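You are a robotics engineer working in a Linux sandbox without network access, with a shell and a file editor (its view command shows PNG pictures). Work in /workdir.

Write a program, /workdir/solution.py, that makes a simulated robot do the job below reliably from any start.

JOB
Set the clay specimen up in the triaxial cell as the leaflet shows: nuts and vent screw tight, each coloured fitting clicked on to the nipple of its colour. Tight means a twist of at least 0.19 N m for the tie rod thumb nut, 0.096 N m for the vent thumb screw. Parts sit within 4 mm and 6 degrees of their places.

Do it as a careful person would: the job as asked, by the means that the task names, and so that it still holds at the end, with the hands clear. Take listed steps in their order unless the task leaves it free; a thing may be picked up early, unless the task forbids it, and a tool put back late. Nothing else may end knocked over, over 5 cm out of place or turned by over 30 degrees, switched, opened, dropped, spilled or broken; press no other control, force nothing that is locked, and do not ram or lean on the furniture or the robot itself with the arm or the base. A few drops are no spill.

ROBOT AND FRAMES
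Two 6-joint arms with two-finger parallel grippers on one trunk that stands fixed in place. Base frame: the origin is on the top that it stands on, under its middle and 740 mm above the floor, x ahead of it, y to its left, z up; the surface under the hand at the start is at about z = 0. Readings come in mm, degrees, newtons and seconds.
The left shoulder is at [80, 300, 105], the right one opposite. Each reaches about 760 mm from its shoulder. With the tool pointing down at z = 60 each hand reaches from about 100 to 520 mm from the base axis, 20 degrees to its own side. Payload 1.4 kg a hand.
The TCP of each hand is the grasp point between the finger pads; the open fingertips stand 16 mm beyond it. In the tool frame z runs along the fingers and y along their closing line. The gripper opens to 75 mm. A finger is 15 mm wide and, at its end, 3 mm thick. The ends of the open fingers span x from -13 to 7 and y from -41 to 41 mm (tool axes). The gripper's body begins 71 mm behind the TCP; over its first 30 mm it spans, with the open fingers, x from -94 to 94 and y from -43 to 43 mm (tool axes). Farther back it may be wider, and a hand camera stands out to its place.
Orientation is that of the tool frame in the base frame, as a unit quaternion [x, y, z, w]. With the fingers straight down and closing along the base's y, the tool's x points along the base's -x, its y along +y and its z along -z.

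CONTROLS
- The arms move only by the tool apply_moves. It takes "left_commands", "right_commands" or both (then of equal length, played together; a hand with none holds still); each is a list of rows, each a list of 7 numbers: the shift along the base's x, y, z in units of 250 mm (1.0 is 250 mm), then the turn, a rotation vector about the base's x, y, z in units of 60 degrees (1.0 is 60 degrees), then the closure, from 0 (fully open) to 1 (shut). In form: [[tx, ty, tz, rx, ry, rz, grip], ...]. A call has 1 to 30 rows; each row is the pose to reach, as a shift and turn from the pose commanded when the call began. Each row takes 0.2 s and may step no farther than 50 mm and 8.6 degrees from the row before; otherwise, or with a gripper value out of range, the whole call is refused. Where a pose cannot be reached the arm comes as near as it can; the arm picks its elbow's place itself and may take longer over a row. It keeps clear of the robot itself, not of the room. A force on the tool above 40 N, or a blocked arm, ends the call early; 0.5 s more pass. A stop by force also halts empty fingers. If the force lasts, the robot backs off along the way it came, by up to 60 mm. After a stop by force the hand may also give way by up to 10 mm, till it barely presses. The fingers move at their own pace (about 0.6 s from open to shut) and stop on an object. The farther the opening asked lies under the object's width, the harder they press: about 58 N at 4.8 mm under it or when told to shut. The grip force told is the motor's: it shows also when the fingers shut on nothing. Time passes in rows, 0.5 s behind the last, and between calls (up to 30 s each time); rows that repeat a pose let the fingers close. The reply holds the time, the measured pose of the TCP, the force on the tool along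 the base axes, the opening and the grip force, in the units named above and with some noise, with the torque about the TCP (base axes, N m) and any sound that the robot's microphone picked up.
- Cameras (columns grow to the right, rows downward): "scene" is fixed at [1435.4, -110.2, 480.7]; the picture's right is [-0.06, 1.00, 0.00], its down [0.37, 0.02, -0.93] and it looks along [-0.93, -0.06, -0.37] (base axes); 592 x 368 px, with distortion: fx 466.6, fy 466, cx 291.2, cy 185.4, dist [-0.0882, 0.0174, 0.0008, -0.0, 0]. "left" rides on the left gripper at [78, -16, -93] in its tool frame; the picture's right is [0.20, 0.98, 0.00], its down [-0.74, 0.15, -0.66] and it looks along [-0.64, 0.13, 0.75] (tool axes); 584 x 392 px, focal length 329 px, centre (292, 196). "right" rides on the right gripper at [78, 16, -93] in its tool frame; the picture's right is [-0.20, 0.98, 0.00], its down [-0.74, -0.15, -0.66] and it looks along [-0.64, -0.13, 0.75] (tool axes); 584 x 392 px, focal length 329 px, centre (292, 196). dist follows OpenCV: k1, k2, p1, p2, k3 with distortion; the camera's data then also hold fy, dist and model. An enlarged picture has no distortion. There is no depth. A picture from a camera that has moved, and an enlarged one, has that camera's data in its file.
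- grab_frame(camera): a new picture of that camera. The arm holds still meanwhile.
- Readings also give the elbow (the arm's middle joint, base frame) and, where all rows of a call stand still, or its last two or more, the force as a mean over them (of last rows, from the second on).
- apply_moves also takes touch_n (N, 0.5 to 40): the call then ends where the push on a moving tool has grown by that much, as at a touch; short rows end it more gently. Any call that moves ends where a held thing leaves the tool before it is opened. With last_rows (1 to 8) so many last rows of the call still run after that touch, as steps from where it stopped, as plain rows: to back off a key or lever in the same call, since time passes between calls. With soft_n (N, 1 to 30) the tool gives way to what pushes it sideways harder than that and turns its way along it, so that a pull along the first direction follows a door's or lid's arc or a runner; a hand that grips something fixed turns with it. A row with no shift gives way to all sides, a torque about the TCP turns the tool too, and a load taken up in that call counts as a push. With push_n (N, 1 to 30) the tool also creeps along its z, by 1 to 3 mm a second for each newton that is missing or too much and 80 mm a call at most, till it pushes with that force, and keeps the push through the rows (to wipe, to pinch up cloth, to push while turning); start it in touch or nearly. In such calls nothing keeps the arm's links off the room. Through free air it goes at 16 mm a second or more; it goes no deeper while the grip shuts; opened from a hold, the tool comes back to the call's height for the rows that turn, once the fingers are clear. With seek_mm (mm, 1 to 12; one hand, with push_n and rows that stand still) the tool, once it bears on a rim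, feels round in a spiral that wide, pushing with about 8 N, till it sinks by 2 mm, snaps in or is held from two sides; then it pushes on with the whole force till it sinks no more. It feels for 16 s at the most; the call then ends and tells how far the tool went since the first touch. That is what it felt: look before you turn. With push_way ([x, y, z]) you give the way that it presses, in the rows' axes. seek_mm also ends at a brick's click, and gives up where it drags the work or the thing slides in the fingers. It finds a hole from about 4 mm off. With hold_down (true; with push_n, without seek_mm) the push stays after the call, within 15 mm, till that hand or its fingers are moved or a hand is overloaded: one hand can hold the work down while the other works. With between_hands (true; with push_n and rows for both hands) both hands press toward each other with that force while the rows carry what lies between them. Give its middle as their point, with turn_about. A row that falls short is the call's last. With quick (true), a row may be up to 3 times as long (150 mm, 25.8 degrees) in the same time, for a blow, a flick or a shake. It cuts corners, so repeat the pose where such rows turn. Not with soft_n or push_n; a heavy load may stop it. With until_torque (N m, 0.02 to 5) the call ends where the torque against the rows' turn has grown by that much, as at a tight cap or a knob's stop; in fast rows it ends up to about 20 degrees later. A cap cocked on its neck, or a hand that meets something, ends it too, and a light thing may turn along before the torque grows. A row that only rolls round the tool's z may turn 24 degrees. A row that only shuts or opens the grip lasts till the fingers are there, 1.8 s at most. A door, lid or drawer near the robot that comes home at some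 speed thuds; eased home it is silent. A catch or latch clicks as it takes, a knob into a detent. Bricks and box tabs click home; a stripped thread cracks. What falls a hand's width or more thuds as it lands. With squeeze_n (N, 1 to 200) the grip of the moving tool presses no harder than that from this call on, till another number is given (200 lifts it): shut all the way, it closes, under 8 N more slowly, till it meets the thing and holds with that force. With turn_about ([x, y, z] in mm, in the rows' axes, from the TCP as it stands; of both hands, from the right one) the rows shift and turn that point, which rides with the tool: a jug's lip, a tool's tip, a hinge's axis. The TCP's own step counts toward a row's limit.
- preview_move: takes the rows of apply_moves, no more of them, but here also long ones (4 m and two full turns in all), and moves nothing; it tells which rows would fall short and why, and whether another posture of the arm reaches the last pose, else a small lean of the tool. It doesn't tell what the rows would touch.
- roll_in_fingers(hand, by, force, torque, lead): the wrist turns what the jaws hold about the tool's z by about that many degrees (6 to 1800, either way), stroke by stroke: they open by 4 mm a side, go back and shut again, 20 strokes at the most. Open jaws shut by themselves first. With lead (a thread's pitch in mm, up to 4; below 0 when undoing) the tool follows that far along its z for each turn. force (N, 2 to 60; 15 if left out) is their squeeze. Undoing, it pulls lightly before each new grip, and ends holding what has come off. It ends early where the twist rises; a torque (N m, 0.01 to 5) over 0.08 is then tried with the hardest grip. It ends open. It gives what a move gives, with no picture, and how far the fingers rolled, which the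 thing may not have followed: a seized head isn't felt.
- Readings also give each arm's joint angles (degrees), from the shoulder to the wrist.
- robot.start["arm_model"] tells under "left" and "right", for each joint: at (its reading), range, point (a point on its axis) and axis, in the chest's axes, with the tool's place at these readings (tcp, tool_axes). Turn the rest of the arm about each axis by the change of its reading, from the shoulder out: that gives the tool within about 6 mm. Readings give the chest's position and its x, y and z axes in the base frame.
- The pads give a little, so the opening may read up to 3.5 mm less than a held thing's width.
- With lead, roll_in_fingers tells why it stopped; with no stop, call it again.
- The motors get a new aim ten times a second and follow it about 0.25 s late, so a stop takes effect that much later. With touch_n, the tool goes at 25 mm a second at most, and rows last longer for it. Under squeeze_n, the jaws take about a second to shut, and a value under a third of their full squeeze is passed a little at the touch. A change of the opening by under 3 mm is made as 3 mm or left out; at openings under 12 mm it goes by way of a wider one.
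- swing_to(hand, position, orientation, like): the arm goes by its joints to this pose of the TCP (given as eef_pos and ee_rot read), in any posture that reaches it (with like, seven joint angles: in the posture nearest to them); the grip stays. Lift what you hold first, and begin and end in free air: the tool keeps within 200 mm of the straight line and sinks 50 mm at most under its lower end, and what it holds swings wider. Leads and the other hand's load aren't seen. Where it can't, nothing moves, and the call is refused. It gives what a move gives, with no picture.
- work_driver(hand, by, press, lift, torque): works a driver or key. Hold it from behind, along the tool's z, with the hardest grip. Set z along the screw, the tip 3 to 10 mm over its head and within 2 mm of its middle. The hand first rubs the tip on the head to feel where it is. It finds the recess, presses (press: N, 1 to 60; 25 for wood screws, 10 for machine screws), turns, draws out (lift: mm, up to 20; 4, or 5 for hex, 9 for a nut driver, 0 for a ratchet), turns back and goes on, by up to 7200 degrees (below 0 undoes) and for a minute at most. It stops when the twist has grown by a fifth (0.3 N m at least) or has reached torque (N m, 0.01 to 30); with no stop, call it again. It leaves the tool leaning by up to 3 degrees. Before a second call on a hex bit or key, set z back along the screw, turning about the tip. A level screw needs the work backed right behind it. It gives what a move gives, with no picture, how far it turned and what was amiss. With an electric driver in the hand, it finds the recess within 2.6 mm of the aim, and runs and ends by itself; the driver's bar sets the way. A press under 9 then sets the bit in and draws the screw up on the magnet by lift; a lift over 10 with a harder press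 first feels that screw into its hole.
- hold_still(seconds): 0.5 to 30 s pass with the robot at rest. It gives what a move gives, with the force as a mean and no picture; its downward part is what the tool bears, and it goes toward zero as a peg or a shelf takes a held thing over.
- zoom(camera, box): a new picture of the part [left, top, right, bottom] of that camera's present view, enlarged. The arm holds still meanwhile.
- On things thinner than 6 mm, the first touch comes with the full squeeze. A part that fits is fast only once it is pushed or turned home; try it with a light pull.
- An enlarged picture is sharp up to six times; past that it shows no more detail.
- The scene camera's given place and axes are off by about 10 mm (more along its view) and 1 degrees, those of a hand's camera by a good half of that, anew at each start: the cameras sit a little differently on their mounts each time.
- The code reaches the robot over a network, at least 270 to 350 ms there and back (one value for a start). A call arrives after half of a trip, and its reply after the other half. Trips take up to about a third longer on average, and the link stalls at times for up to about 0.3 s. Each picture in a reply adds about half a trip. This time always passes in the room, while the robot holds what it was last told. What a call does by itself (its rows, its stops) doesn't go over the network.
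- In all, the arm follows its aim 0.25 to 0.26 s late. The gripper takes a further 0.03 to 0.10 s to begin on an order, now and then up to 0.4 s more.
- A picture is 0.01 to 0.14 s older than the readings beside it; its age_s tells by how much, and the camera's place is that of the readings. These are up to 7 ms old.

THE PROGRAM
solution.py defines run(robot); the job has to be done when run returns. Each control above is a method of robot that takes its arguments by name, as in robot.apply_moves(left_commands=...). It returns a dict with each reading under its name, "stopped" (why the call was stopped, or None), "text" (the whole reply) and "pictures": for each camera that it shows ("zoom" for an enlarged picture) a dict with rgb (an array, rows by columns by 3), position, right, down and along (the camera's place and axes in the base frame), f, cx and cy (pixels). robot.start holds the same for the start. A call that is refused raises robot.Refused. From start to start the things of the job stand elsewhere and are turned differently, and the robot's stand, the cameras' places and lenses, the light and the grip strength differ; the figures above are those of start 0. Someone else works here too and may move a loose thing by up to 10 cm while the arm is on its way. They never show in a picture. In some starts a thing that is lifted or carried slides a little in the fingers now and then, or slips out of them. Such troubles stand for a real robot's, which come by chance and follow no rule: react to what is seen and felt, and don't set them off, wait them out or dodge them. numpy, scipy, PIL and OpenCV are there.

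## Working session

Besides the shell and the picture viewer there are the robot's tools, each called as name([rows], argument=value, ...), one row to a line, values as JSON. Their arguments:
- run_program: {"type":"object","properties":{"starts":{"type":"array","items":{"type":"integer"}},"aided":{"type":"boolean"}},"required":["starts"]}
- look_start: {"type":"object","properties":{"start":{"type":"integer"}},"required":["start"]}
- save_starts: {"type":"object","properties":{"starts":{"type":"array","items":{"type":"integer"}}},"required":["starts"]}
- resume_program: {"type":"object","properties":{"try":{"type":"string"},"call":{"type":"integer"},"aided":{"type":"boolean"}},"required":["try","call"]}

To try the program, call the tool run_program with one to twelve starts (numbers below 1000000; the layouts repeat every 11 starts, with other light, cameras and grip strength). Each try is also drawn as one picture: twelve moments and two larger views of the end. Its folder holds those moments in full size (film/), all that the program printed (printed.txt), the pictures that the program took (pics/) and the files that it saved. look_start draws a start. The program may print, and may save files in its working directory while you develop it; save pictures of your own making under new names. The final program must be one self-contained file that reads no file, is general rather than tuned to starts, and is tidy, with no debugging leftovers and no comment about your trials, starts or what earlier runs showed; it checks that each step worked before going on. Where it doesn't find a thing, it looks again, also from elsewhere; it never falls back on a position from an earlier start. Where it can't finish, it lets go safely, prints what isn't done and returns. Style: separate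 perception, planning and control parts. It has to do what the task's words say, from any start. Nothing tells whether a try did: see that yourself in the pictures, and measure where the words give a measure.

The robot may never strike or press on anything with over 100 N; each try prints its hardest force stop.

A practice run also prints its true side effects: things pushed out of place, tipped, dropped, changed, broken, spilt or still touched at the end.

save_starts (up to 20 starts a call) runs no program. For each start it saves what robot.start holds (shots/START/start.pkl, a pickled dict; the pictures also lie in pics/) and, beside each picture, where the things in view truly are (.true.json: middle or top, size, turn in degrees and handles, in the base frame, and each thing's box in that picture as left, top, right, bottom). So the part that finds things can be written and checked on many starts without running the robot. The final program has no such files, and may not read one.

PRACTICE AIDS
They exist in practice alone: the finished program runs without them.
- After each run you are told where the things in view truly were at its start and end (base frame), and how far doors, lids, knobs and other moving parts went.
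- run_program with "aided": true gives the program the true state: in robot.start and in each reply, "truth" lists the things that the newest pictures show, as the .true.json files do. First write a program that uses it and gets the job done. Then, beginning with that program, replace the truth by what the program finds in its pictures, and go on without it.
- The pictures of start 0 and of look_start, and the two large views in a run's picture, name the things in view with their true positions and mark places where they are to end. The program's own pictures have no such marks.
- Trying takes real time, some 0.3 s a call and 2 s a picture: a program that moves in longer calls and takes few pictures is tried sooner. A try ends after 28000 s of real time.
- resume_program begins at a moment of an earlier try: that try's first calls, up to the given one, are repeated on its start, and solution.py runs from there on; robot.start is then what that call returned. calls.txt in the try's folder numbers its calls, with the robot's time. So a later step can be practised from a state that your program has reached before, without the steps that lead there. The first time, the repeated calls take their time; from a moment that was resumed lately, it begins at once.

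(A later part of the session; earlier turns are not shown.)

```bash
cd /workdir; cat src/f_hand.py; grep -h learnt logs/068_*/log.txt | awk '{printf "%s ",$4}'
```

```text
def finger_shape(sign):
    """One finger in the tool's axes, with its pad at y = 0."""
    named = dict(tip=(6.2, -0.36, 15.4), heel=(-6.1, -0.24, 14.7), tip_back=(6.2, 2.82, 15.4),
                 heel_back=(-6.1, 2.82, 14.7), front=(6.7, 2.73, -46.8), rear=(-47.2, 1.6, -31.8),
                 rear_back=(-47.7, 12.8, -31.8), bend=(6.1, 7.7, -11.6), rib=(6.1, 20.4, -41.8))
    at = {name: np.multiply(point, (1, sign, 1)) for name, point in named.items()}
    root = np.multiply([(7, 3, -62), (7, 26, -62), (7, 26, -50), (-60, 26, -50), (-60, 3, -62), (-60, 26, -62)],
                       (1, sign, 1))
    shape = Shape().block([point for name, point in at.items() if name != 'rib'])
    shape.block([at['bend'], at['front'], at['rear'], at['rear_back'], *root])
    for a, b in (('tip', 'front'), ('heel', 'rear'), ('tip', 'heel'), ('tip_back', 'bend'),
                 ('bend', 'rib'), ('tip', 'tip_back')):
        trim = unit(at[b] - at[a]) * (1.5 if norm(at[b] - at[a]) > 8 else 0.7)
        shape.lines.append((at[a] + trim, at[b] - trim))
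    tail = [(x, y * sign, z) for x, z in ((-48, -32), (-60, -62), (-93, -53), (-93, -62)) for y in (8, 25)]
    return shape.block(tail)


def palm_shape(side):
    """The gripper's rails and motor and the camera on its stalk, in the tool's axes."""
    shape = Shape().box((-88, -44, -86), (0, 44, -58), edges=False)
    shape.box((-98, -17, -114), (-70, 17, -86), edges=False).drum(30, -195, -86, (-44, 0))
    cube = camera_mount(side)([(x, y, z) for x in (-13, 13) for y in (-11, 11) for z in (-26, -2)])
    stalk = [np.add(end, (0, y, z)) for end in (cube.mean(axis=0), (-44, 0, -120)) for y in (-4, 4) for z in (-4, 4)]
    return shape.block(cube).block(stalk)


class ArmModel:
    """Where the tool truly is for given joint readings, learnt from the hand camera's pictures.

    The unknowns come in sixes: the tool's seat on the wrist, the arm's seat on the table,
    the joints' zeros, their give under load and their play. The last three are a shift of
    the tool that the joints make up between them.
    """
    MEAN = np.r_[np.zeros(18), 0, 0.045, 0.08, 0.33, 0.8, 0.3, 0.13, 0.01, 0.01, 0.02, 0.03, 0.02, 0, 0, 0]
    SIGMA = np.r_[0.8, 0.8, 0.8, 0.5, 0.5, 0.5, 4, 4, 2, 0.8, 0.8, 0.5, 1.5, 1.0, 1.5, 4.0, 2.5, 3.0,
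                  1e-3, 0.02, 0.05, 0.1, 0.5, 0.3, 0.05, 0.02, 0.02, 0.03, 0.03, 0.03, 16, 12, 6]
    UNITS = np.array([1, 1, 1, DEG, DEG, DEG])
    SCATTER = spread(0.5, 0.09)
    STRAIGHTEST = 40.0

    def __init__(self, side):
        self.side = side
        self.adopt(self.MEAN)
        self.covariance = np.diag(self.SIGMA ** 2)
        self.samples = []

    def torques(self, joints, load=0.0):
        tool, points, axes = arm_chain(self.side, joints)
        masses = np.array([0, 1.2, 0.9, 0.45, 0.4, 0.6, load])
        middles = np.vstack([points[0], (points[1:4] + points[2:5]) / 2,
                             tool([(-44, 0, -160), (-44, 0, -85), (0, 0, 0)])])
        moments = np.array([masses[j:] @ (middles[j:] - points[j]) for j in range(6)])
        return 9.81e-3 * (moments[:, 0] * axes[:, 1] - moments[:, 1] * axes[:, 0])

    def shares(self, joints):
        """The joints' turns that shift the tool by a millimetre along each axis."""
        lever = levers(self.side, joints)
        return lever @ np.linalg.inv(lever.T @ lever + 0.012 ** 2 * np.eye(6))[:, :3] / 1000 / DEG

    def adopt(self, values):
        foot = Pose(None, arm_root(self.side) * (1, 1, 0))
        self.values, self.zeros, self.give, self.shift = values, values[12:18], values[18:24], values[30:]
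        self.tool_seat = Pose().nudged(values[:6] * self.UNITS)
        self.trim = Pose()
        self.arm_seat = foot.nudged(values[6:12] * self.UNITS) @ foot.inverse()
        stretched = np.array([0, 60, self.STRAIGHTEST, 30, 90, 0])
        self.elbow_limit = self.STRAIGHTEST + max(self.shares(stretched)[2] @ self.shift, -8)

    def factors(self, joints, slack=np.zeros(6), load=0.0, push=0.0):
        """How the true joint angles change with the unknowns."""
        return np.hstack([np.eye(6), np.diag(self.torques(joints, load) - push), -np.diag(slack), self.shares(joints)])

    def true_joints(self, joints, factors):
        return joints + factors @ self.values[12:]

    def predict(self, joints, factors):
        """The tool's true pose and how it changes, along its own axes, with the unknowns."""
        tool, points, axes = arm_chain(self.side, self.true_joints(joints, factors))
        tool = tool @ self.tool_seat

        def turning(about, directions):
            return DEG * np.c_[np.cross(directions, tool.pos - about) @ tool.rot, directions @ tool.rot].T

        slopes = np.hstack([np.diag(self.UNITS), np.r_[tool.rot.T, np.zeros((3, 3))],
                            turning(arm_root(self.side) * (1, 1, 0), np.eye(3)), turning(points, axes) @ factors])
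        return self.arm_seat @ tool, slopes

    def doubt(self, joints, factors):
        slopes = self.predict(joints, factors)[1]
        return slopes @ self.covariance @ slopes.T + self.SCATTER

    def learn(self, joints, factors, seen, information):
        """Adds a pose of the tool that a picture gave and estimates the unknowns again."""
        weight = np.linalg.solve(np.eye(6) + information @ self.SCATTER, information)
        self.samples.append((joints, factors, seen, weight))
        for _ in range(3):
            total, pull = np.diag(self.SIGMA ** -2.0), (self.MEAN - self.values) / self.SIGMA ** 2
            for joints, factors, seen, weight in self.samples:
                pose, slopes = self.predict(joints, factors)
                miss = pose.step_to(seen)
                if len(self.samples) > 4:
                    weight = weight / (1 + miss @ weight @ miss / 25)
                total += slopes.T @ weight @ slopes
                pull += slopes.T @ weight @ miss
            self.covariance = np.linalg.inv(total)
            self.adopt(self.values + self.covariance @ pull)

    def chain(self, true):
        """The tool's pose and the joints' places and axes for true joint angles."""
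        tool, points, axes = arm_chain(self.side, true)
        return self.arm_seat @ tool @ self.tool_seat @ self.trim, self.arm_seat(points), axes

    def solve(self, pose):
        """The true joint angles that give the tool this pose, or None."""
        return solve_joints(self.side, self.arm_seat.inverse() @ pose @ (self.tool_seat @ self.trim).inverse())

    def reading(self, true, load=0.0, push=0.0):
        """What the joints read, play aside, at these true angles."""
        joints = true - self.zeros
        for _ in range(20):
            miss = true - self.true_joints(joints, self.factors(joints, load=load, push=push))
            joints = joints + miss
            if np.abs(miss).max() < 0.01 or joints[2] < self.STRAIGHTEST - 6:
                break
        return joints

    def room(self, true):
        """How many degrees a posture is from the joints' stops and from a straight elbow."""
        if true is None:
            return -90.0
        return min(joint_room(true), joint_room(true - self.zeros), true[2] - self.elbow_limit)
43 44 42 32 32 40 33 32 32 38 44 32 33 36 52 32 40 34 46 42 62 37 
```

```bash
cd /workdir; awk '/## tighten_nuts/{f=1} /## set_ram/{f=0} f' logs/068_start376/log.txt | grep -E '##|twist|TIGHT|call|!!!|  z ' | cut -c1-130; echo; for s in 374 375 377 378 379 380 381 382 383; do echo -n "$s: "; awk '/## tighten_nuts/{f=1} f' logs/068_start$s/log.txt | grep -E 'twist|TIGHT' | awk '{printf "%s ", $2}'; echo; done
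```

```text
## tighten_nuts() try0 t1789 c1114 real2036
  z 180.47
  twist 0.00 miss[-1.5 -0.1 -0.8] az-11
  twist 0.00 miss[ 0.1 -1.3  0.2] az-11
  twist 0.07 miss[ 0.1 -0.9 -0.2] az-11
  call1137 t1836 stopped in row 9 (right hand): the torque grew by the amount asked
  twist -0.07 miss[-0.1  0.2 -0.1] az6
  TIGHT False
  z 180.02
  twist 0.08 miss[-0.2 -1.1 -1.5] az18
  twist 0.12 miss[ 0.2 -1.2  1. ] az19
  twist 0.08 miss[ 1.6 -0.6 -0.2] az19
  call1163 t1888 stopped in row 8 (right hand): the torque grew by the amount asked
  twist -0.12 miss[-0.1  0.1  0.1] az29
  TIGHT False
  z 180.34
  twist 0.02 miss[-2.2 -0.6 -1. ] az-30
  call1181 t1926 stopped in row 18 (right hand): the torque grew by the amount asked
  twist 0.00 miss[ 0.  0. -0.] az-19
  TIGHT False
  z 179.60
  call1195 t1949 stopped in row 2 (right hand): the torque grew by the amount asked
  twist -0.14 miss[-0.  0.  0.] az82
  TIGHT True
  z 179.85
  call1209 t1968 stopped in row 3 (right hand): the torque grew by the amount asked
  twist -0.06 miss[-0.  0.  0.] az60
  TIGHT True
  z 179.62
  call1223 t1988 stopped in row 3 (right hand): the torque grew by the amount asked
  twist -0.10 miss[-0.  -0.1 -0. ] az80
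  TIGHT True
## start_vent() try0 t1993 c1226 real2374
## run_vent() try0 t2064 c1273 real2475
  z 174.61
  z 173.77
  z 172.69
  z 171.67
  z 170.55
  z 169.53
  z 168.99
## tighten_vent() try0 t2190 c1317 real2649
  z 168.80
  call1327 t2208 stopped in row 8 (right hand): the torque grew by the amount asked
  twist -0.04 miss[-0.2  0.4 -0. ] az32
  TIGHT False
  z 168.74
  call1341 t2230 stopped in row 5 (right hand): the torque grew by the amount asked
  twist -0.04 miss[-0.1  0.2  0.1] az52
  TIGHT False
  z 168.75
  call1356 t2253 stopped in row 5 (right hand): the torque grew by the amount asked
  twist -0.05 miss[-0. -0. -0.] az51
  TIGHT False
  z 168.71
  call1370 t2275 stopped in row 5 (right hand): the torque grew by the amount asked
  twist -0.03 miss[ 0.  -0.1  0. ] az51
  TIGHT False
  !!! the vent screw does not stay tight tighten_vent>tighten_all 
## tighten_vent() try1 t2284 c1374 real2779
  z 168.70
  call1384 t2300 stopped in row 5 (right hand): the torque grew by the amount asked
  twist -0.08 miss[-0. -0.  0.] az52
  TIGHT False
  z 168.69
  call1398 t2323 stopped in row 5 (right hand): the torque grew by the amount asked
  twist -0.04 miss[ 0.  -0.1  0. ] az51
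  TIGHT False
  z 168.72
  call1411 t2346 stopped in row 5 (right hand): the torque grew by the amount asked
  twist 0.00 miss[-0.1  0.3  0. ] az51
  TIGHT False
  z 168.70
  call1425 t2367 stopped in row 3 (right hand): the torque grew by the amount asked
  twist -0.12 miss[ 0.  -0.1  0.4] az69
  TIGHT True

374: 0.00 0.05 0.14 -0.08 False 0.07 0.03 -0.05 False 0.04 -0.01 -0.08 False -0.11 True -0.11 True -0.12 True 0.04 0.06 -0.07 False -0.10 True 
375: 0.00 0.03 0.08 0.14 -0.10 False 0.04 0.07 0.07 -0.13 False 0.01 0.03 -0.06 False 0.02 True -0.10 True -0.03 True 0.03 0.03 0.06 0.16 -0.06 False -0.06 True 
377: 0.02 0.10 0.01 -0.06 False 0.05 0.10 -0.04 False 0.03 -0.05 0.03 False -0.01 True -0.13 True 0.09 True 0.03 -0.08 False 0.02 True 
378: 0.05 0.05 0.08 0.18 -0.04 False 0.08 0.12 0.03 -0.05 False 0.02 -0.02 -0.11 False -0.11 True -0.09 True -0.03 True 0.03 0.06 0.05 0.14 -0.07 False -0.07 True 
379: 0.00 0.01 -0.02 False 0.06 0.07 -0.11 False 0.07 -0.03 False -0.09 True -0.05 True 0.10 True 0.15 -0.06 False -0.01 True 
380: 0.06 -0.02 0.04 -0.05 False 0.03 -0.11 False 0.05 0.07 0.15 -0.13 False -0.06 True -0.11 False -0.08 True -0.10 True 0.03 True -0.07 True 0.12 0.00 False -0.06 True 
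381: 0.02 0.08 0.13 -0.12 False -0.02 -0.06 False 0.04 0.06 False 0.05 True -0.09 True -0.09 True 0.04 -0.10 False -0.02 True 
382: 0.09 0.04 0.16 -0.04 False 0.08 0.07 0.07 0.26 -0.14 False 0.00 -0.05 False -0.08 True -0.08 True -0.09 True 0.14 -0.04 False -0.07 True 
383: -0.03 0.04 0.07 -0.06 False 0.01 0.04 False 0.06 -0.03 -0.11 False -0.12 True -0.10 True -0.08 True 0.02 0.01 False -0.08 True 
```

```bash
cd /workdir; grep -n -B14 -A22 'disc is not on its seat' logs/068_start375/log.txt | cut -c1-190; grep -n -B22 -A3 'nut is not on its seat' logs/068_start379/log.txt | cut -c1-190
```

```text
164-  look#37 c401 True [0.97] 1s hand[0.2 0.7 0.2][-0.  -1.1  0.1] disc[-1.2  0.   0.1]-1
165-  settle 0.6 -0.0,0.2,-0.5
166-  shut 36.7 miss[ 1.6  0.3 -0.5] F15.5
167-  close_on disc az0 t49 True
168-  in_hand#38 c406  [] 0s grasp[-0.1 -0.1  0.3][-0.2 -1.1  0. ]
169-  at r[ 309.6 -112.   146.4] miss[ 1.5 -2.8 -2.9] c407 w36.7 
170-  in_hand#39 c408  [] 0s grasp[-0.1  0.   0. ][-0. -0.  0.]
171-  settle 1.8 -0.3,0.8,-1.6
172-  look#40 c412 True [0.98] 1s hand[ 2.  -0.7 -0.2][-0.2 -0.2  0.1] grasp[ 0.  -0.  -0.1][-0.   0.3 -0. ]
173-  look#41 c428 True [0.95] 1s hand[0.3 0.9 0.5][0.2 0.1 0.2] grasp[-0.2  0.2  0.1][ 0.  -0.4 -0. ]
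174-  settle 0.8 0.4 -0.1,-0.1,-0.3 -1.3,0.2,1.8 -1.2,-0.1,0.4 -0.5,-0.3,-0.5
175-  released disc at [ 398.9 -117.8  122. ] off[ 0.7 -0.1  0. ] t644
176-  left -0.3,-0.3,0.5 0.2,-0.8,-0.2 -0.1,-0.8,-0.4 0.0,-0.6,-0.2 0.5,-0.2,0.1 0.4,-0.3,0.8 0.7,-0.1,1.0 1.5,1.0,-3.2 1.1,-1.3,-5.3 -0.2,-1.4,-3.1 0.6,-0.2,-1.2 0.4,-0.4,-0.1 -0.0,0.3,1.9 
177-  look#42 c452 True [0.92] 1s hand[-0.8 -0.8 -1.1][-0.2 -0.3 -0.1] disc[ 2.2 -1.6 -0.1]0
178:  !!! the disc is not on its seat pile_disc>pile>install 
179-## pile_disc(122.0,) try1 t656 c452 real638
180-  at r[ 253.1 -146.7  155.4] miss[-2.2 -0.6 -1.2] c454 w74.6 
181-  search#43 c468 0.84 [0.87] 3s disc[-4.   0.9  0.1]-0
182-  at r[ 382.7 -134.7  175.9] miss[-2.7 -0.4  3.8] c470 w53.6 
183-  look#44 c473 True [0.83] 1s hand[ 1.1  0.  -1.1][ 0.2 -0.3 -0.5] disc[ 0.9 -0.1 -0.6]-0
184-  settle 2.1 1.4,1.1,0.9 1.2,1.5,1.0 1.2,1.5,1.0 1.3,1.2,0.9 1.5,1.2,0.9
185-  shut 36.7 miss[1.6 1.1 0.8] F15.4
186-  close_on disc az54 t38 True
187-  in_hand#45 c482  [] 1s grasp[ 0.5  0.6 -1.1][ 0.1  0.3 -0. ]
188-  at r[ 309.5 -111.1  152. ] miss[ 0.1 -2.3 -1.1] c483 w36.7 
189-  in_hand#46 c484  [] 0s grasp[-0.7  0.1  0.1][ 0.2 -0.  -0. ]
190-  settle 1.7 -0.7,-2.1,-0.0 -0.2,-1.3,-1.1
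191-  look#47 c489 True [0.95] 1s hand[ 1.1 -0.4 -0.3][-0.2 -0.2  0.1] grasp[0. 0. 0.][ 0.4 -0.4  0. ]
192-  look#48 c505 True [0.95] 1s hand[1.  0.5 0.4][0.1 0.  0.1] grasp[ 0.1 -0.1  0.1][-0.8 -0.2 -0. ]
193-  settle 0.4 .0,-0.3 1.1,0.4,-0.4 -1.1,-0.5,0.3 -1.1,-0.5,0.3 0.3,0.1,0.2
194-  released disc at [ 398.5 -117.4  122. ] off[0.2 0.2 0. ] t733
195-  left 0.1,0.4,1.0 -0.5,-0.1,-0.3 -0.2,0.2,-0.1 -0.3,-0.2,0.8 0.2,0.1,1.7 -0.0,0.1,1.0 0.2,0.2,0.6 1.6,0.1,-1.6 2.1,-0.5,-1.3 -0.7,-1.5,-1.3 -0.6,0.1,-1.1 0.5,0.0,1.0 0.5,1.1,1.8 0.5,0.2
196-  look#49 c529 True [0.93] 1s hand[ 0. -1. -0.][-0.2  0.8 -0.1] disc[-2.2  0.1 -0.3]-0
197-## pile('pad', 130.0) try0 t745 c529 real728
198-  at r[ 297.5 -127.6   76.6] miss[-0.5  0.   1.1] c531 w53.6 
199-  look#50 c534 True [0.89] 1s hand[ 1.9 -0.2 -0.6][-0.5 -0.2  0.3] pad[ 1.  -0.3 -0.3]0
200-  settle 0.5 -0.2,-0.0,0.5
339-  at r[318.4 -47.1  54.6] miss[-0.7 -2.6  0.2] c933 w42.0 
340-  look#98 c936 True [0.56] 2s hand[ 1.  -0.6  0.6][ 0.3  0.8 -0.2] nut[ 3.3  3.7 -2.5]0
341-  settle 0.5 -0.1,0.7,1.2 -0.3,-0.2,-0.3
342-  shut 25.8 miss[ 0.2 -1.  -1.3] F16.8
343-  close_on nut az-42 t38 True
344-  in_hand#99 c942  [] 1s grasp[-2.   2.  -2.2][ 8.7  6.7 -0.1]
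345-  at r[ 444.4 -165.4  234. ] miss[-0.6 -0.2 -3.8] c944 w25.8 
346-  at l[391.1  63.2 237.6] miss[ 1.2  1.4 -8.4] c946 w75.0 
347-  place_hand#100 c948  [0.89] 0s hand[-1.7  1.  -0.2][0.1 0.  0.1]
348-  in_hand#101 c949  [] 1s grasp[ 0.2 -0.4  0.1][-2.6 -0.6  0. ]
349-  look#102 c956 True [0.65] 1s hand[-0.2 -0.6 -0.4][-0.3 -0.1  0.5] grasp[-3.9 -2.   0.3][-3.6 -0.5  0. ]
350-  insert -0.9,-0.1,-6.9 -0.8,-0.1,-4.8 0.2,0.3,-0.4 -1.6,1.5,3.0 -0.2,0.6,3.0 -0.7,0.3,-1.1 -0.0,-0.4,-1.0 0.4,-0.9,0.3 0.7,-0.7,0.6 1.1,-0.3,-2.5 0.3,-0.5,-2.4 0.2,-0.5,-2.8 0.1,-0.0,-1
351-  descend 0.4,0.1,3.1 1.5,-0.1,6.0
352-  press 2.5 miss[2.3 1.  4.5] F[-0.9  0.4  0.9] tilt51/50 
353-  press 0 miss[ 4.7 -0.8  3. ] F[ 0.6 -0.4 -0.1] tilt51/50 
354-  call973 t1487 heard: thud
355-  released nut at [ 455.3 -165.5  180. ] off[ 4.7 -0.8 -0. ] t1487
356-  look#103 c978 False [0.27] 3s hand[0.6 0.1 0.5][ 0.3 -0.2 -0.5] nut[0. 0. 0.]0
357-  look#104 c983 False [0.16] 3s hand[0. 0. 0.][-0. -0.  0.] nut[0. 0. 0.]0
358-  at l[351.3 298.9 289.7] miss[ 0.1 -2.1 -4.6] c985 w75.0 
359-  at r[ 264.7 -157.4  132.3] miss[1.7 3.1 2.6] c987 w74.6 
360-  search#105 c1001 0.66 [0.86] 5s nut[  93.2  -73.3 -173.7]107
361:  !!! the nut is not on its seat start_nut>install 
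362-## start_nut(1,) try2 t1513 c1001 real1639
363-  at r[ 333.5 -294.2  213. ] miss[-1.7  2.1 -3.1] c1003 w74.6 
364-  search#106 c1017 0.67 [0.92] 5s nut[-0.6 -0.4 -0. ]1
```

```bash
cd /workdir; cat src/h_arm.py; sed -n 90,192p src/g_plan.py
```

```text
# =====================================================================================
# Control: one arm
# =====================================================================================
class Stopped(Trouble):
    """The robot ended a move early."""


class Arm:
    """Moves one arm to true poses and keeps the frames of its links and hand up to date.

    The joints are springs, so a force is made by aiming past the wanted posture.
    """
    PLAY = np.array([0.13, 0.05, 0.05, 0.05, 0.05, 0.05])
    STIFFNESS = np.array([80.0, 80, 80, 10, 10, 10]) * DEG
    FRICTION = np.array([0.15, 0.4, 0.15, 0.25, 0.25, 0.15])
    RELUCTANCE = np.array([1.0, 2.0, 1.3, 0.35, 0.35, 0.2])

    def __init__(self, robot, side):
        self.robot, self.side = robot, side
        self.model = ArmModel(side)
        self.hand = Frame(Pose())
        self.camera, self.grasp = Frame(camera_mount(side), self.hand), Frame(Pose(), self.hand)
        self.fingers = [Body('finger', FINGERS[sign], Pose(), self.hand) for sign in FINGERS]
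        self.palm = Body('palm', PALMS[side], Pose(), self.hand)
        self.links = [Body('link', shape, Pose()) for shape in LINKS]
        self.load, self.width, self.weight = None, 0.0, 0.0
        self.origin, self.first_grasp = None, None
        self.push, self.bias, self.slack = np.zeros(6), np.zeros(6), np.zeros(6)
        self.closure, self.joints, self.heard = 0.0, None, ''
        self.note(robot.start)
        self.aim, self.wanted, self.in_step = self.joints, self.posture, False

    def note(self, reply):
        """Takes in the readings of a reply."""
        def value(name):
            return np.array(reply[f'{self.side}_{name}'], float)

        self.read = Pose(Rotation.from_quat(value('ee_rot')).as_matrix(), value('eef_pos'))
        joints = np.delete(value('joint angles'), 2)
        rough = tool_pose(self.side, joints)
        slopes = tool_slopes(self.side, joints) / ArmModel.UNITS[:, None]
        miss = np.r_[self.read.pos - rough.pos, turn_of(self.read.rot @ rough.rot.T) / DEG]
        joints += np.linalg.solve(slopes.T @ slopes + np.eye(6), slopes.T @ miss)
        if self.joints is not None:
            self.slack = np.clip(self.slack + (joints - self.joints) / self.PLAY, -1, 1)
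        self.joints, self.text = joints, reply.get('text', '')
        self.heard += ''.join(line for line in self.text.splitlines() if line.startswith('heard'))
        self.torque, self.opening = value('ft_torque'), float(value('gripper_width'))
        for finger, sign in zip(self.fingers, FINGERS):
            finger.local = Pose(None, (0, sign * self.opening / 2, 0))
        self.locate()

    def locate(self):
        self.factors = self.model.factors(self.joints, self.slack, self.weight, self.push)
        self.posture = self.model.true_joints(self.joints, self.factors)
        self.hand.local, points, _ = self.model.chain(self.posture)
        for link, start, end in zip(self.links, points[1:], points[2:]):
            link.local = Pose(rot_of(turn_between(UP, end - start)), start)

    def forget(self):
        """Drops the last picture's correction of the hand's frame."""
        self.model.trim = Pose()
        self.locate()

    def believe(self):
        """Keeps the correction that a fit made to the hand's frame, for the moves nearby."""
        self.model.trim = Pose()
        self.model.trim = self.model.chain(self.posture)[0].inverse() @ self.pose

    @property
    def pose(self):
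        return self.hand.local

    @property
    def held(self):
        """The load's pose in the tool's frame."""
        return self.grasp.local @ self.load.local

    @property
    def point(self):
        """The load's foot, or else the pads' lower corner, in the tool's frame."""
        return self.held(HOLDS[self.load.name].at) if self.load else CORNER

    def call(self, control, **arguments):
        try:
            reply = control(**arguments)
        except self.robot.Refused as refusal:
            raise Trouble(f'the robot refused a move ({refusal})') from refusal
        self.note(reply)
        return reply

    def play(self, aims, closures=None, **options):
        """Plays joint aims as rows."""
        closures = [self.closure] * len(aims) if closures is None else closures
        for first in range(0, len(aims), 30):
            start, rows = tool_pose(self.side, self.aim), []
            for joints, self.closure in zip(aims[first:first + 30], closures[first:]):
                pose = tool_pose(self.side, joints)
                rows.append([*((pose.pos - start.pos) / 250), *(turn_of(pose.rot @ start.rot.T) / (60 * DEG)),
                             self.closure])
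            reply = self.call(self.robot.apply_moves, **{self.side + '_commands': rows}, **options)
            self.aim = joints
            stopped = reply.get('stopped') or 'out of reach' in self.text and 'a pose was out of reach'
            if stopped:
                self.aim, self.wanted, self.in_step = self.joints, self.posture, False
                self.push, self.bias = np.zeros(6), np.zeros(6)
                self.pause(1.0)
                raise Stopped(stopped)
            self.feel_load()

    def pause(self, seconds):
        self.call(self.robot.hold_still, seconds=seconds)
        self.feel_load()

    def feel_load(self):
        """A load that has slipped out has to be looked for, beginning on the table under the hand."""
        if self.load and self.opening < self.width - min(3, self.width / 2):
            body = self.part_with(None)
            body.place(upright(body.middle * (1, 1, 0), body.pose.yaw))
            body.lost = True
            raise Trouble(f'the {body.name} slipped out of the fingers')

    def paced(self, aims, pace):
        """Rows about `pace` millimetres apart that lead from the present aim through the given ones."""
        way = [self.aim]
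        for joints in aims:
            way += list(np.linspace(way[-1], joints, 2 + int(np.abs(joints - way[-1]).max() / 1.5))[1:])
        poses = [tool_pose(self.side, joints) for joints in way]
        marks = np.cumsum([0] + [max(distance, 5.5 * angle) + 1e-9 for distance, angle in map(apart, poses, poses[1:])])
        places = np.linspace(0, marks[-1], 2 + int(marks[-1] / pace))[1:]
        return list(np.transpose([np.interp(places, marks, column) for column in np.transpose(way)]))

    def resync(self):
        """After a stop the robot's aim is unknown; a swing in free air sets it anew."""
        if not self.in_step:
            pose = tool_pose(self.side, self.joints)
            self.aim, self.in_step = self.joints, True
            self.call(self.robot.swing_to, hand=self.side, position=pose.pos.tolist(),
                      orientation=Rotation.from_matrix(pose.rot).as_quat().tolist(),
                      like=np.insert(self.joints, 2, 0).tolist())

    def aim_for(self, posture):
        """The aim at which the arm stands in a true posture, bearing its load and its push."""
        middle = self.held(self.load.shape.middle) if self.load else CORNER
        burden = levers(self.side, posture, middle)[:, 2] * 9.81 * self.weight
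        return self.model.reading(posture, self.weight, self.push) + (burden + self.push) / self.STIFFNESS + self.bias

    def posture_for(self, pose):
        """The true posture for a pose. Where that is too far off, the tool leans outward a little."""
        crosswise = unit(np.cross(pose.pos - arm_root(self.side), UP))
        for lean in range(13):
            posture = self.model.solve(pose.turned(lean * DEG * crosswise, pose(self.point)))
            if self.model.room(posture) > -4:
                return posture
        raise Trouble(f'the {self.side} arm does not reach that far')

    def postures(self, poses):
        return [self.posture_for(pose) for pose in poses]

    def follow(self, postures, pace, hold=0):
        """Goes through true postures, ending a little past the last to make up for friction."""
        self.bias, self.push, self.wanted = np.zeros(6), np.zeros(6), postures[-1]
        aims = [self.aim_for(posture) for posture in postures]
        self.bias = self.FRICTION * np.clip(aims[-1] - (aims[-2] if len(aims) > 1 else self.aim), -1, 1)
        rows = self.paced(aims[:-1] + [aims[-1] + self.bias], pace)
        self.play(rows + rows[-1:] * hold)

    def line(self, pose, pace=12.0, hold=0):
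        """Moves the tool in a straight line."""
        distance, angle = apart(self.pose, pose)
        shares = np.linspace(0, 1, 2 + int(max(distance, 5 * angle) / 10))[1:]
        self.follow(self.postures([between(self.pose, pose, share) for share in shares]), pace, hold)

    def steer(self, pose, height=0.4, lever=(8, 8, 3), point=None):
        """One step to a pose, leaning against the error that friction left in the last step.

        An error in height counts `height` times, and a turn by its `lever` in millimetres.
        """
        point = self.point if point is None else point
        wanted, weights = self.model.chain(self.wanted)[0], np.r_[1, 1, height, lever]
        miss = weights * np.r_[wanted(point) - self.pose(point), turn_of(wanted.rot @ self.pose.rot.T)]
        slopes = weights[:, None] * tool_slopes(self.side, self.posture, point)
        step = np.linalg.solve(slopes.T @ slopes + np.diag(self.RELUCTANCE ** 2), slopes.T @ miss)
        self.bias, self.wanted = np.clip(self.bias + 0.6 * step, -2, 2), self.posture_for(pose)
        self.play(self.paced([self.aim_for(self.wanted)], 10))

    def miss(self, pose):
        return pose(self.point) - self.pose(self.point)

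    def settle(self, pose, within=0.8, tries=5, **weights):
        """Steers to a pose a few millimetres off and tells how far from it the arm stays."""
        for _ in range(tries):
            if norm(self.miss(pose) * (1, 1, 0.6)) < within:
                break
            self.steer(pose, **weights)
        return norm(self.miss(pose))

    def pressing(self, pose, force):
        """The aim at which the tool, if it is held up in this pose, presses down with this force."""
        self.wanted = self.posture_for(pose)
        self.push = -force * levers(self.side, self.wanted, self.point)[:, 2]
        return self.aim_for(self.wanted)

    def press(self, pose, force, hold=1):
        self.bias = np.zeros(6)
        rows = self.paced([self.pressing(pose, force)], 12)
        self.play(rows + rows[-1:] * hold)

    def grip(self, opening, squeeze=FULL_SQUEEZE, hold=3):
        self.closure = closure_for(opening)
        self.play([self.aim] * hold, squeeze_n=squeeze)

    def take(self, body, point):
        """Notes that the fingers have shut on a body at this point."""
        self.origin = Bed(body.pose) if body.tipped else Seat(body.pose)
        self.origin.attach(body.parent)
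        forward = unit(np.cross(self.pose.rot[:, 1], body.pose.axis))
        self.grasp.place(Pose(np.c_[forward, np.cross(body.pose.axis, forward), body.pose.axis], point))
        body.attach(self.grasp)
        seen = self.grasp.local
        squared = rot_of(turn_between(seen.rot[:, 1], (0, 1, 0))) @ seen.rot
        self.grasp.local = self.first_grasp = Pose(squared, seen.pos * (1, 0, 1))
        self.load, self.width, self.weight = body, self.opening, HOLDS[body.name].weight

    def part_with(self, parent):
        """Notes that the load now rests on a body, or on the table."""
        body, self.load, self.weight = self.load, None, 0.0
        body.attach(parent)
        return body


def closure_for(opening):
    return float(np.clip(1 - opening / FULL_OPENING, 0, 1))
        """About how far any part of the hand moves between two postures."""
        return float(np.abs(b - a) @ (600, 600, 520, 330, 260, 150)) * DEG

    def passable(self, a, b, margin):
        """Whether the straight way between two postures keeps the margin that each posture needs."""
        length, done = max(self.sweep(a, b), 1e-6), 0.0
        while done < length:
            joints = a + (b - a) * done / length
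            gap, needed = self.gap(joints, 90), margin(joints)
            if gap < needed:
                return False
            done += max(gap - needed / 2, 5)
        return True

    def route(self, start, goal, wanted):
        """Postures that lead from start to goal in straight steps, or None.

        The margin grows from what there is at the two ends to the wanted one.
        """
        ends = [(end, self.gap(end, wanted + 1) - 1) for end in (start, goal)]

        def margin(joints):
            return min(wanted, *(gap + 0.08 * self.sweep(joints, end) for end, gap in ends))

        direct = [start, goal] if self.passable(start, goal, margin) else None
        if self.loaded:
            return self.lattice_route(start, goal, margin) or direct or self.random_route(start, goal, margin, wanted)
        path = direct or self.lattice_route(start, goal, margin)
        return self.straighten(path, margin) if path else self.random_route(start, goal, margin, wanted)

    def lattice_route(self, start, goal, margin):
        """The cheapest way from point to point of a lattice, on which the tool turns evenly, or None.

        A load is thus kept upright. It is also kept low, so that it has little way to fall.
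        """
        root, (first, last) = arm_root(self.model.side), (self.model.chain(end)[0] for end in (start, goal))
        turns = [Pose(rot_z(-bearing(end.pos - root)) @ end.rot) for end in (first, last)]
        span, room = np.rint((last.pos - first.pos) / LATTICE), min(8, *map(self.model.room, (start, goal))) - 4

        def posture_at(node):
            gone, left = norm(LATTICE * node), norm(LATTICE * (span - node))
            share = gone ** 1.5 / (gone ** 1.5 + left ** 1.5)
            point = first.pos + LATTICE * node + share * (last.pos - first.pos - LATTICE * span)
            return self.model.solve(Pose(rot_z(bearing(point - root)) @ between(*turns, share).rot, point))

        def clear(joints):
            return self.model.room(joints) > room and self.gap(joints, margin(joints) + 1) > margin(joints)

        def toll(layers):
            return 1 + self.loaded * np.minimum(layers - min(span[2], 0), 4) / 2

        def lengths(steps):
            return np.array([np.hypot(*(LATTICE * steps).T[:2]), np.abs(LATTICE[2] * steps[:, 2])])

        def to_come(nodes):
            level, upright_way = lengths(span - nodes)
            climb = upright_way * toll(np.linspace(nodes[:, 2], span[2], 9)).mean(axis=0)
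            return 1.6 * level + 0.8 * (toll(span[2]) - 1) * np.minimum(level, 170) + 1.1 * climb

        queue, paths, barred = [(0.0, 0.0, (0, 0, 0), None)], {}, set()
        while queue and norm(LATTICE * span) > 2 * apart(*turns)[1] and len(paths) < 1500:
            _, cost, node, before = heappop(queue)
            if node in paths or node in barred:
                continue
            path = paths.get(before, []) + [posture_at(node)]
            if not clear(path[-1]):
                barred.add(node)
            elif not before or all(map(clear, np.linspace(*path[-2:], 2 + int(self.sweep(*path[-2:]) / 45))[1:-1])):
                if np.array_equal(node, span):
                    return path
                paths[node], nodes = path, NEIGHBOURS + node
                costs = cost + lengths(NEIGHBOURS).sum(axis=0) * toll(nodes[:, 2])
                for hope, cost, step in zip(costs + to_come(nodes), costs, nodes):
                    if step[2] >= min(span[2], 0):
                        heappush(queue, (hope, cost, tuple(step), node))
        return None

    def random_route(self, start, goal, margin, wanted):
        """A way found by growing trees of postures from both ends, or None."""
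        chance = np.random.default_rng(0)
        trees = [[[start]], [[goal]]]
        for turn in range(600):
            own, other = trees[turn % 2], trees[1 - turn % 2]
            wish = start + (goal - start) * chance.uniform(-0.2, 1.2)
            wish = wish + chance.normal((0, -14, -5, 0, 0, 0), (15, 15, 15, 20, 15, 25)) * (1 + turn / 200)
            wish = np.clip(wish, JOINT_LOW + (8, 8, 20, 8, 8, 8), JOINT_HIGH - 8)
            branch = min(own, key=lambda path: self.sweep(path[-1], wish))
            step = branch[-1] + (wish - branch[-1]) * min(1, chance.uniform(60, 400) / self.sweep(branch[-1], wish))
            too_high = self.model.chain(step)[0].pos[2] > 500
            if too_high or self.gap(step, 50) < wanted or not self.passable(branch[-1], step, margin):
                continue
            own.append(branch + [step])
            facing = min(other, key=lambda path: self.sweep(path[-1], step))
            if self.passable(step, facing[-1], margin):
                path = own[-1] + facing[::-1]
                return self.straighten(path[::-1] if turn % 2 else path, margin)
        return None

    def straighten(self, path, margin):
        if len(path) <= 2:
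            return path
        last = next((i for i in range(len(path) - 1, 1, -1) if self.passable(path[0], path[i], margin)), 1)
        return [path[0]] + self.straighten(path[last:], margin)
```

```bash
cd /workdir; grep -h -B2 -A1 'left the tool' logs/06[3458]_start*/log.txt | grep -v '^--' | cut -c1-150 | grep -E 'left the tool|!!!' | paste - - | sed -E 's/stopped in //; s/\(right hand\): the held thing left the tool//; s/slipped out of the fingers//; s/>follow>play>pause>feel_load//' ; grep -h 'slid far' logs/06[3458]_start*/log.txt | cut -c1-120
```

```text
  call1281 t2142 row 5 	  !!! stopped in row 5 (right hand): the held thing left the tool; the commanded pose is now the measured one tighten_vent>run_down>play 
  call1248 t2049 row 7 	  !!! stopped in row 7 (right hand): the held thing left the tool; the commanded pose is now the measured one tighten_vent>run_down>play 
  call1226 t1994 row 5 	  !!! stopped in row 5 (right hand): the held thing left the tool; the commanded pose is now the measured one tighten_vent>run_down>play 
  call1207 t1952 row 5 	  !!! stopped in row 5 (right hand): the held thing left the tool; the commanded pose is now the measured one tighten_vent>run_down>play 
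  call1360 t2224 row 5 	  !!! stopped in row 5 (right hand): the held thing left the tool; the commanded pose is now the measured one tighten_vent>run_down>play 
  call1272 t2155 row 5 	  !!! stopped in row 5 (right hand): the held thing left the tool; the commanded pose is now the measured one tighten_vent>run_down>play 
  call1004 t1595 row 5 	  !!! the nut  start_nut>install>put_screw>start_on>go>travel 
  call234 t356 row 8 	  !!! the specimen  park>fetch>line 
  call417 t653 row 5 	  !!! the specimen  pile>install>put_on_pile>stack>go>travel 
  call636 t918 row 11 	  !!! the head  set_head>install>put_head>start_on>bring>fetch>pick>line 
  call960 t1413 row 6 	  !!! the nut  start_nut>install>put_screw>start_on>bring>fetch>pick>line 
  call381 t598 heard: thud, thud | row 7 	  !!! the specimen  pile>install>put_on_pile>stack>go>travel 
  call213 t340 row 13 	  !!! the specimen  park>stand>go>travel 
  call223 t360 row 6 	  !!! the specimen  park_specimen>park>fetch>pick>line 
  call383 t604 row 7 	  !!! the specimen  pile>install>put_on_pile>stack>go>travel 
  call889 t1361 row 6 	  !!! the nut  start_nut>install>put_screw>start_on>go>travel 
  call377 t563 row 7 	  !!! the specimen  pile>install>put_on_pile>stack>go>travel 
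  call599 t856 row 11 	  !!! the chamber  set_chamber>install>put_chamber>go>travel 
  call701 t992 row 6 	  !!! the head  set_head>install>put_head>start_on>go>travel 
  !!! the washer has slid far in the fingers set_washer>install>put_washer>start_on>check_hold 
  !!! the blue has slid far in the fingers connect>check_hold 
```

```bash
cd /workdir; sed -n 1,340p src/a_geometry.py | grep -nE "^(class|def) |    def |^[A-Z_]+ =" | cut -c1-150 | tr '\n' ';' | sed 's/    def //g' | cut -c1-4200; echo; sed -n '/^class Body/,$p' src/a_geometry.py; cat dev/dry3.py | head -60
```

```text
15:DEG = np.pi / 180;16:UP = np.array([0.0, 0.0, 1.0]);19:def rot_x(a):;24:def rot_y(a):;29:def rot_z(a):;34:def rot_of(vector):;38:def turn_of(rot):;42:def norm(v):;46:def unit(v):;50:def wrap(angle, period=2 * np.pi):;54:def heading(angle):;58:def bearing(v):;62:def ring(radius, height, at=(0, 0), count=8):;66:def column(foot, top):;70:def grid(*axes):;74:def turn_between(a, b):;80:class Pose:;83:__init__(self, rot=None, pos=(0, 0, 0)):;87:__matmul__(self, other):;90:__call__(self, points):;93:inverse(self):;96:shifted(self, shift):;99:turned(self, turn, about):;103:nudged(self, step):;107:step_to(self, other):;113:axis(self):;117:yaw(self):;121:lean(self):;125:def upright(pos, yaw=0.0):;129:def between(a, b, share):;134:def apart(a, b):;139:class Frame:;142:__init__(self, local, parent=None):;146:pose(self):;149:chain(self):;152:attach(self, parent):;157:place(self, pose):;161:class Shape:;164:__init__(self, opaque=True, turns=False):;175:paint(self, colour, points):;179:drum(self, radius, foot, top, at=(0, 0), rims=(True, True), bore=0.0, outline=True):;188:rim(self, radius, height, at=(0, 0)):;192:block(self, corners):;199:box(self, low, high, edges=True):;206:edge_points(self, eye, focal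, spacing):;210:    count(length, middle, least, most):;233:hides(self, eye, points, grow):;257:distance(self, points):;271:skin(self):;285:bounds(self):;289:middle(self):;293:extent(self):;296:gap(self, points, limit):;303:class Body(Frame):;306:__init__(self, name, shape, local, parent=None):;313:middle(self):;317:strayed(self):;322:at_home(self):;326:tipped(self):;330:footprint(self):;334:family(self, bodies):;339:class Trouble(Exception):;

class Body(Frame):
    """A shape in a place."""

    def __init__(self, name, shape, local, parent=None):
        super().__init__(local, parent)
        self.name, self.shape = name, shape
        self.home = Frame(local, parent)  # where it was at first, which counts if that is a holder
        self.lost = False

    @property
    def middle(self):
        return self.pose(self.shape.middle)

    @property
    def strayed(self):
        """Whether it is lost, or what it rides on is."""
        return any(frame.lost for frame in self.chain() if isinstance(frame, Body))

    @property
    def at_home(self):
        return not self.lost and norm(self.pose.pos - self.home.pose.pos) < 6

    @property
    def tipped(self):
        return self.pose.lean > 60 * DEG

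    @property
    def footprint(self):
        """The point under its middle at the height of what it rests on."""
        return np.r_[self.middle[:2], self.pose(self.shape.skin)[:, 2].min()] if self.tipped else self.pose.pos

    def family(self, bodies):
        """This body and those of the given ones that ride on it."""
        return [self] + [body for body in bodies if self in body.chain()[1:]]


class Trouble(Exception):
    """A step did not work out."""
"""dry run with parts dropped at every step"""
import sys; sys.path.insert(0,'/workdir/dev')
import dry2
from dry2 import *
def fa(s,a,b): b.lost=False
Skills.find_again=fa
seed=int(next((x[2:] for x in sys.argv if x.startswith('-s')),0))
pk=Skills.pick; S={}
def pick(s,arm,grip):
    r=pk(s,arm,grip); b=grip.body
    if r and S['on'] and b.name not in('rest','head','chamber'):
        S['on']=False; arm.part_with(None); others=[o for o in s.sight.bodies if o is not b]
        while 1:
            lean=rng.choice([*LEANS.get(b.name,(0,)),LEANS.get(b.name,(0,))[0]]); se=Search([],[b],others,lean)
            p=se.grounded(np.r_[arm.pose.pos[:2]+rng.normal(0,45,2),0,0][None])[0]
            b.place(upright(p[:3],rng.uniform(0,7))@se.rest)
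            sk=b.pose(b.shape.skin)
            if s.plan.clearance(sk,[b]).min()>-1.5 and s.plan.inland(p)>-30: break
        gaps={o:o.shape.gap(o.pose.inverse()([b.footprint]),12) for o in others if o.name in FLAT_TOP}
        b.attach(min(gaps,key=gaps.get) if p[2]>3 else None); b.lost=True
        OUT.clear(); OUT.append(f'DROP {lean} {p[:3].round()} h{bearing(b.pose.axis)/DEG:.0f}'); arm.opening=0
        raise Trouble('slip')
    return r
Skills.pick=pick
wrap_(Skills,'make_handy',lambda s,a,r:OUT.append('HANDY'))
wrap_(Skills,'put_back',lambda s,a,r:OUT.append('BACK'))
for s in [int(x) for x in sys.argv[1:] if x[0]!='-']:
    J=setup(s); rng=np.random.default_rng(s+100*seed); print('== layout',s%11)
    for name,step,*args in J.steps()[4:]:
        if any(w in name for w in('running','tighten')): continue
        t=time.process_time(); OUT.clear(); err=''; S['on']=True
        def f(*a):
            try: step(*a)
            except Exception as e:
                if str(e)!='slip': OUT.append('!'+str(e)); 
                if not isinstance(e,Trouble): traceback.print_exc()
                raise
        state={b:(b.local,b.parent) for b in J.sight.bodies}
        try: J.carry_out(f,*args)
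        except Exception as e: err='FAILED'
        if V or err or any(o[0]=='!' for o in OUT): print(f"  {name[-14:]}: {time.process_time()-t:.0f}s"," ".join(OUT)[:170],err,flush=True)
        if err:
          try:
            for b,(l,p) in state.items(): b.local,b.parent,b.lost=l,p,False
            J.left.load=J.right.load=None; S["on"]=False; J.carry_out(step,*args)
          except Exception: break
```

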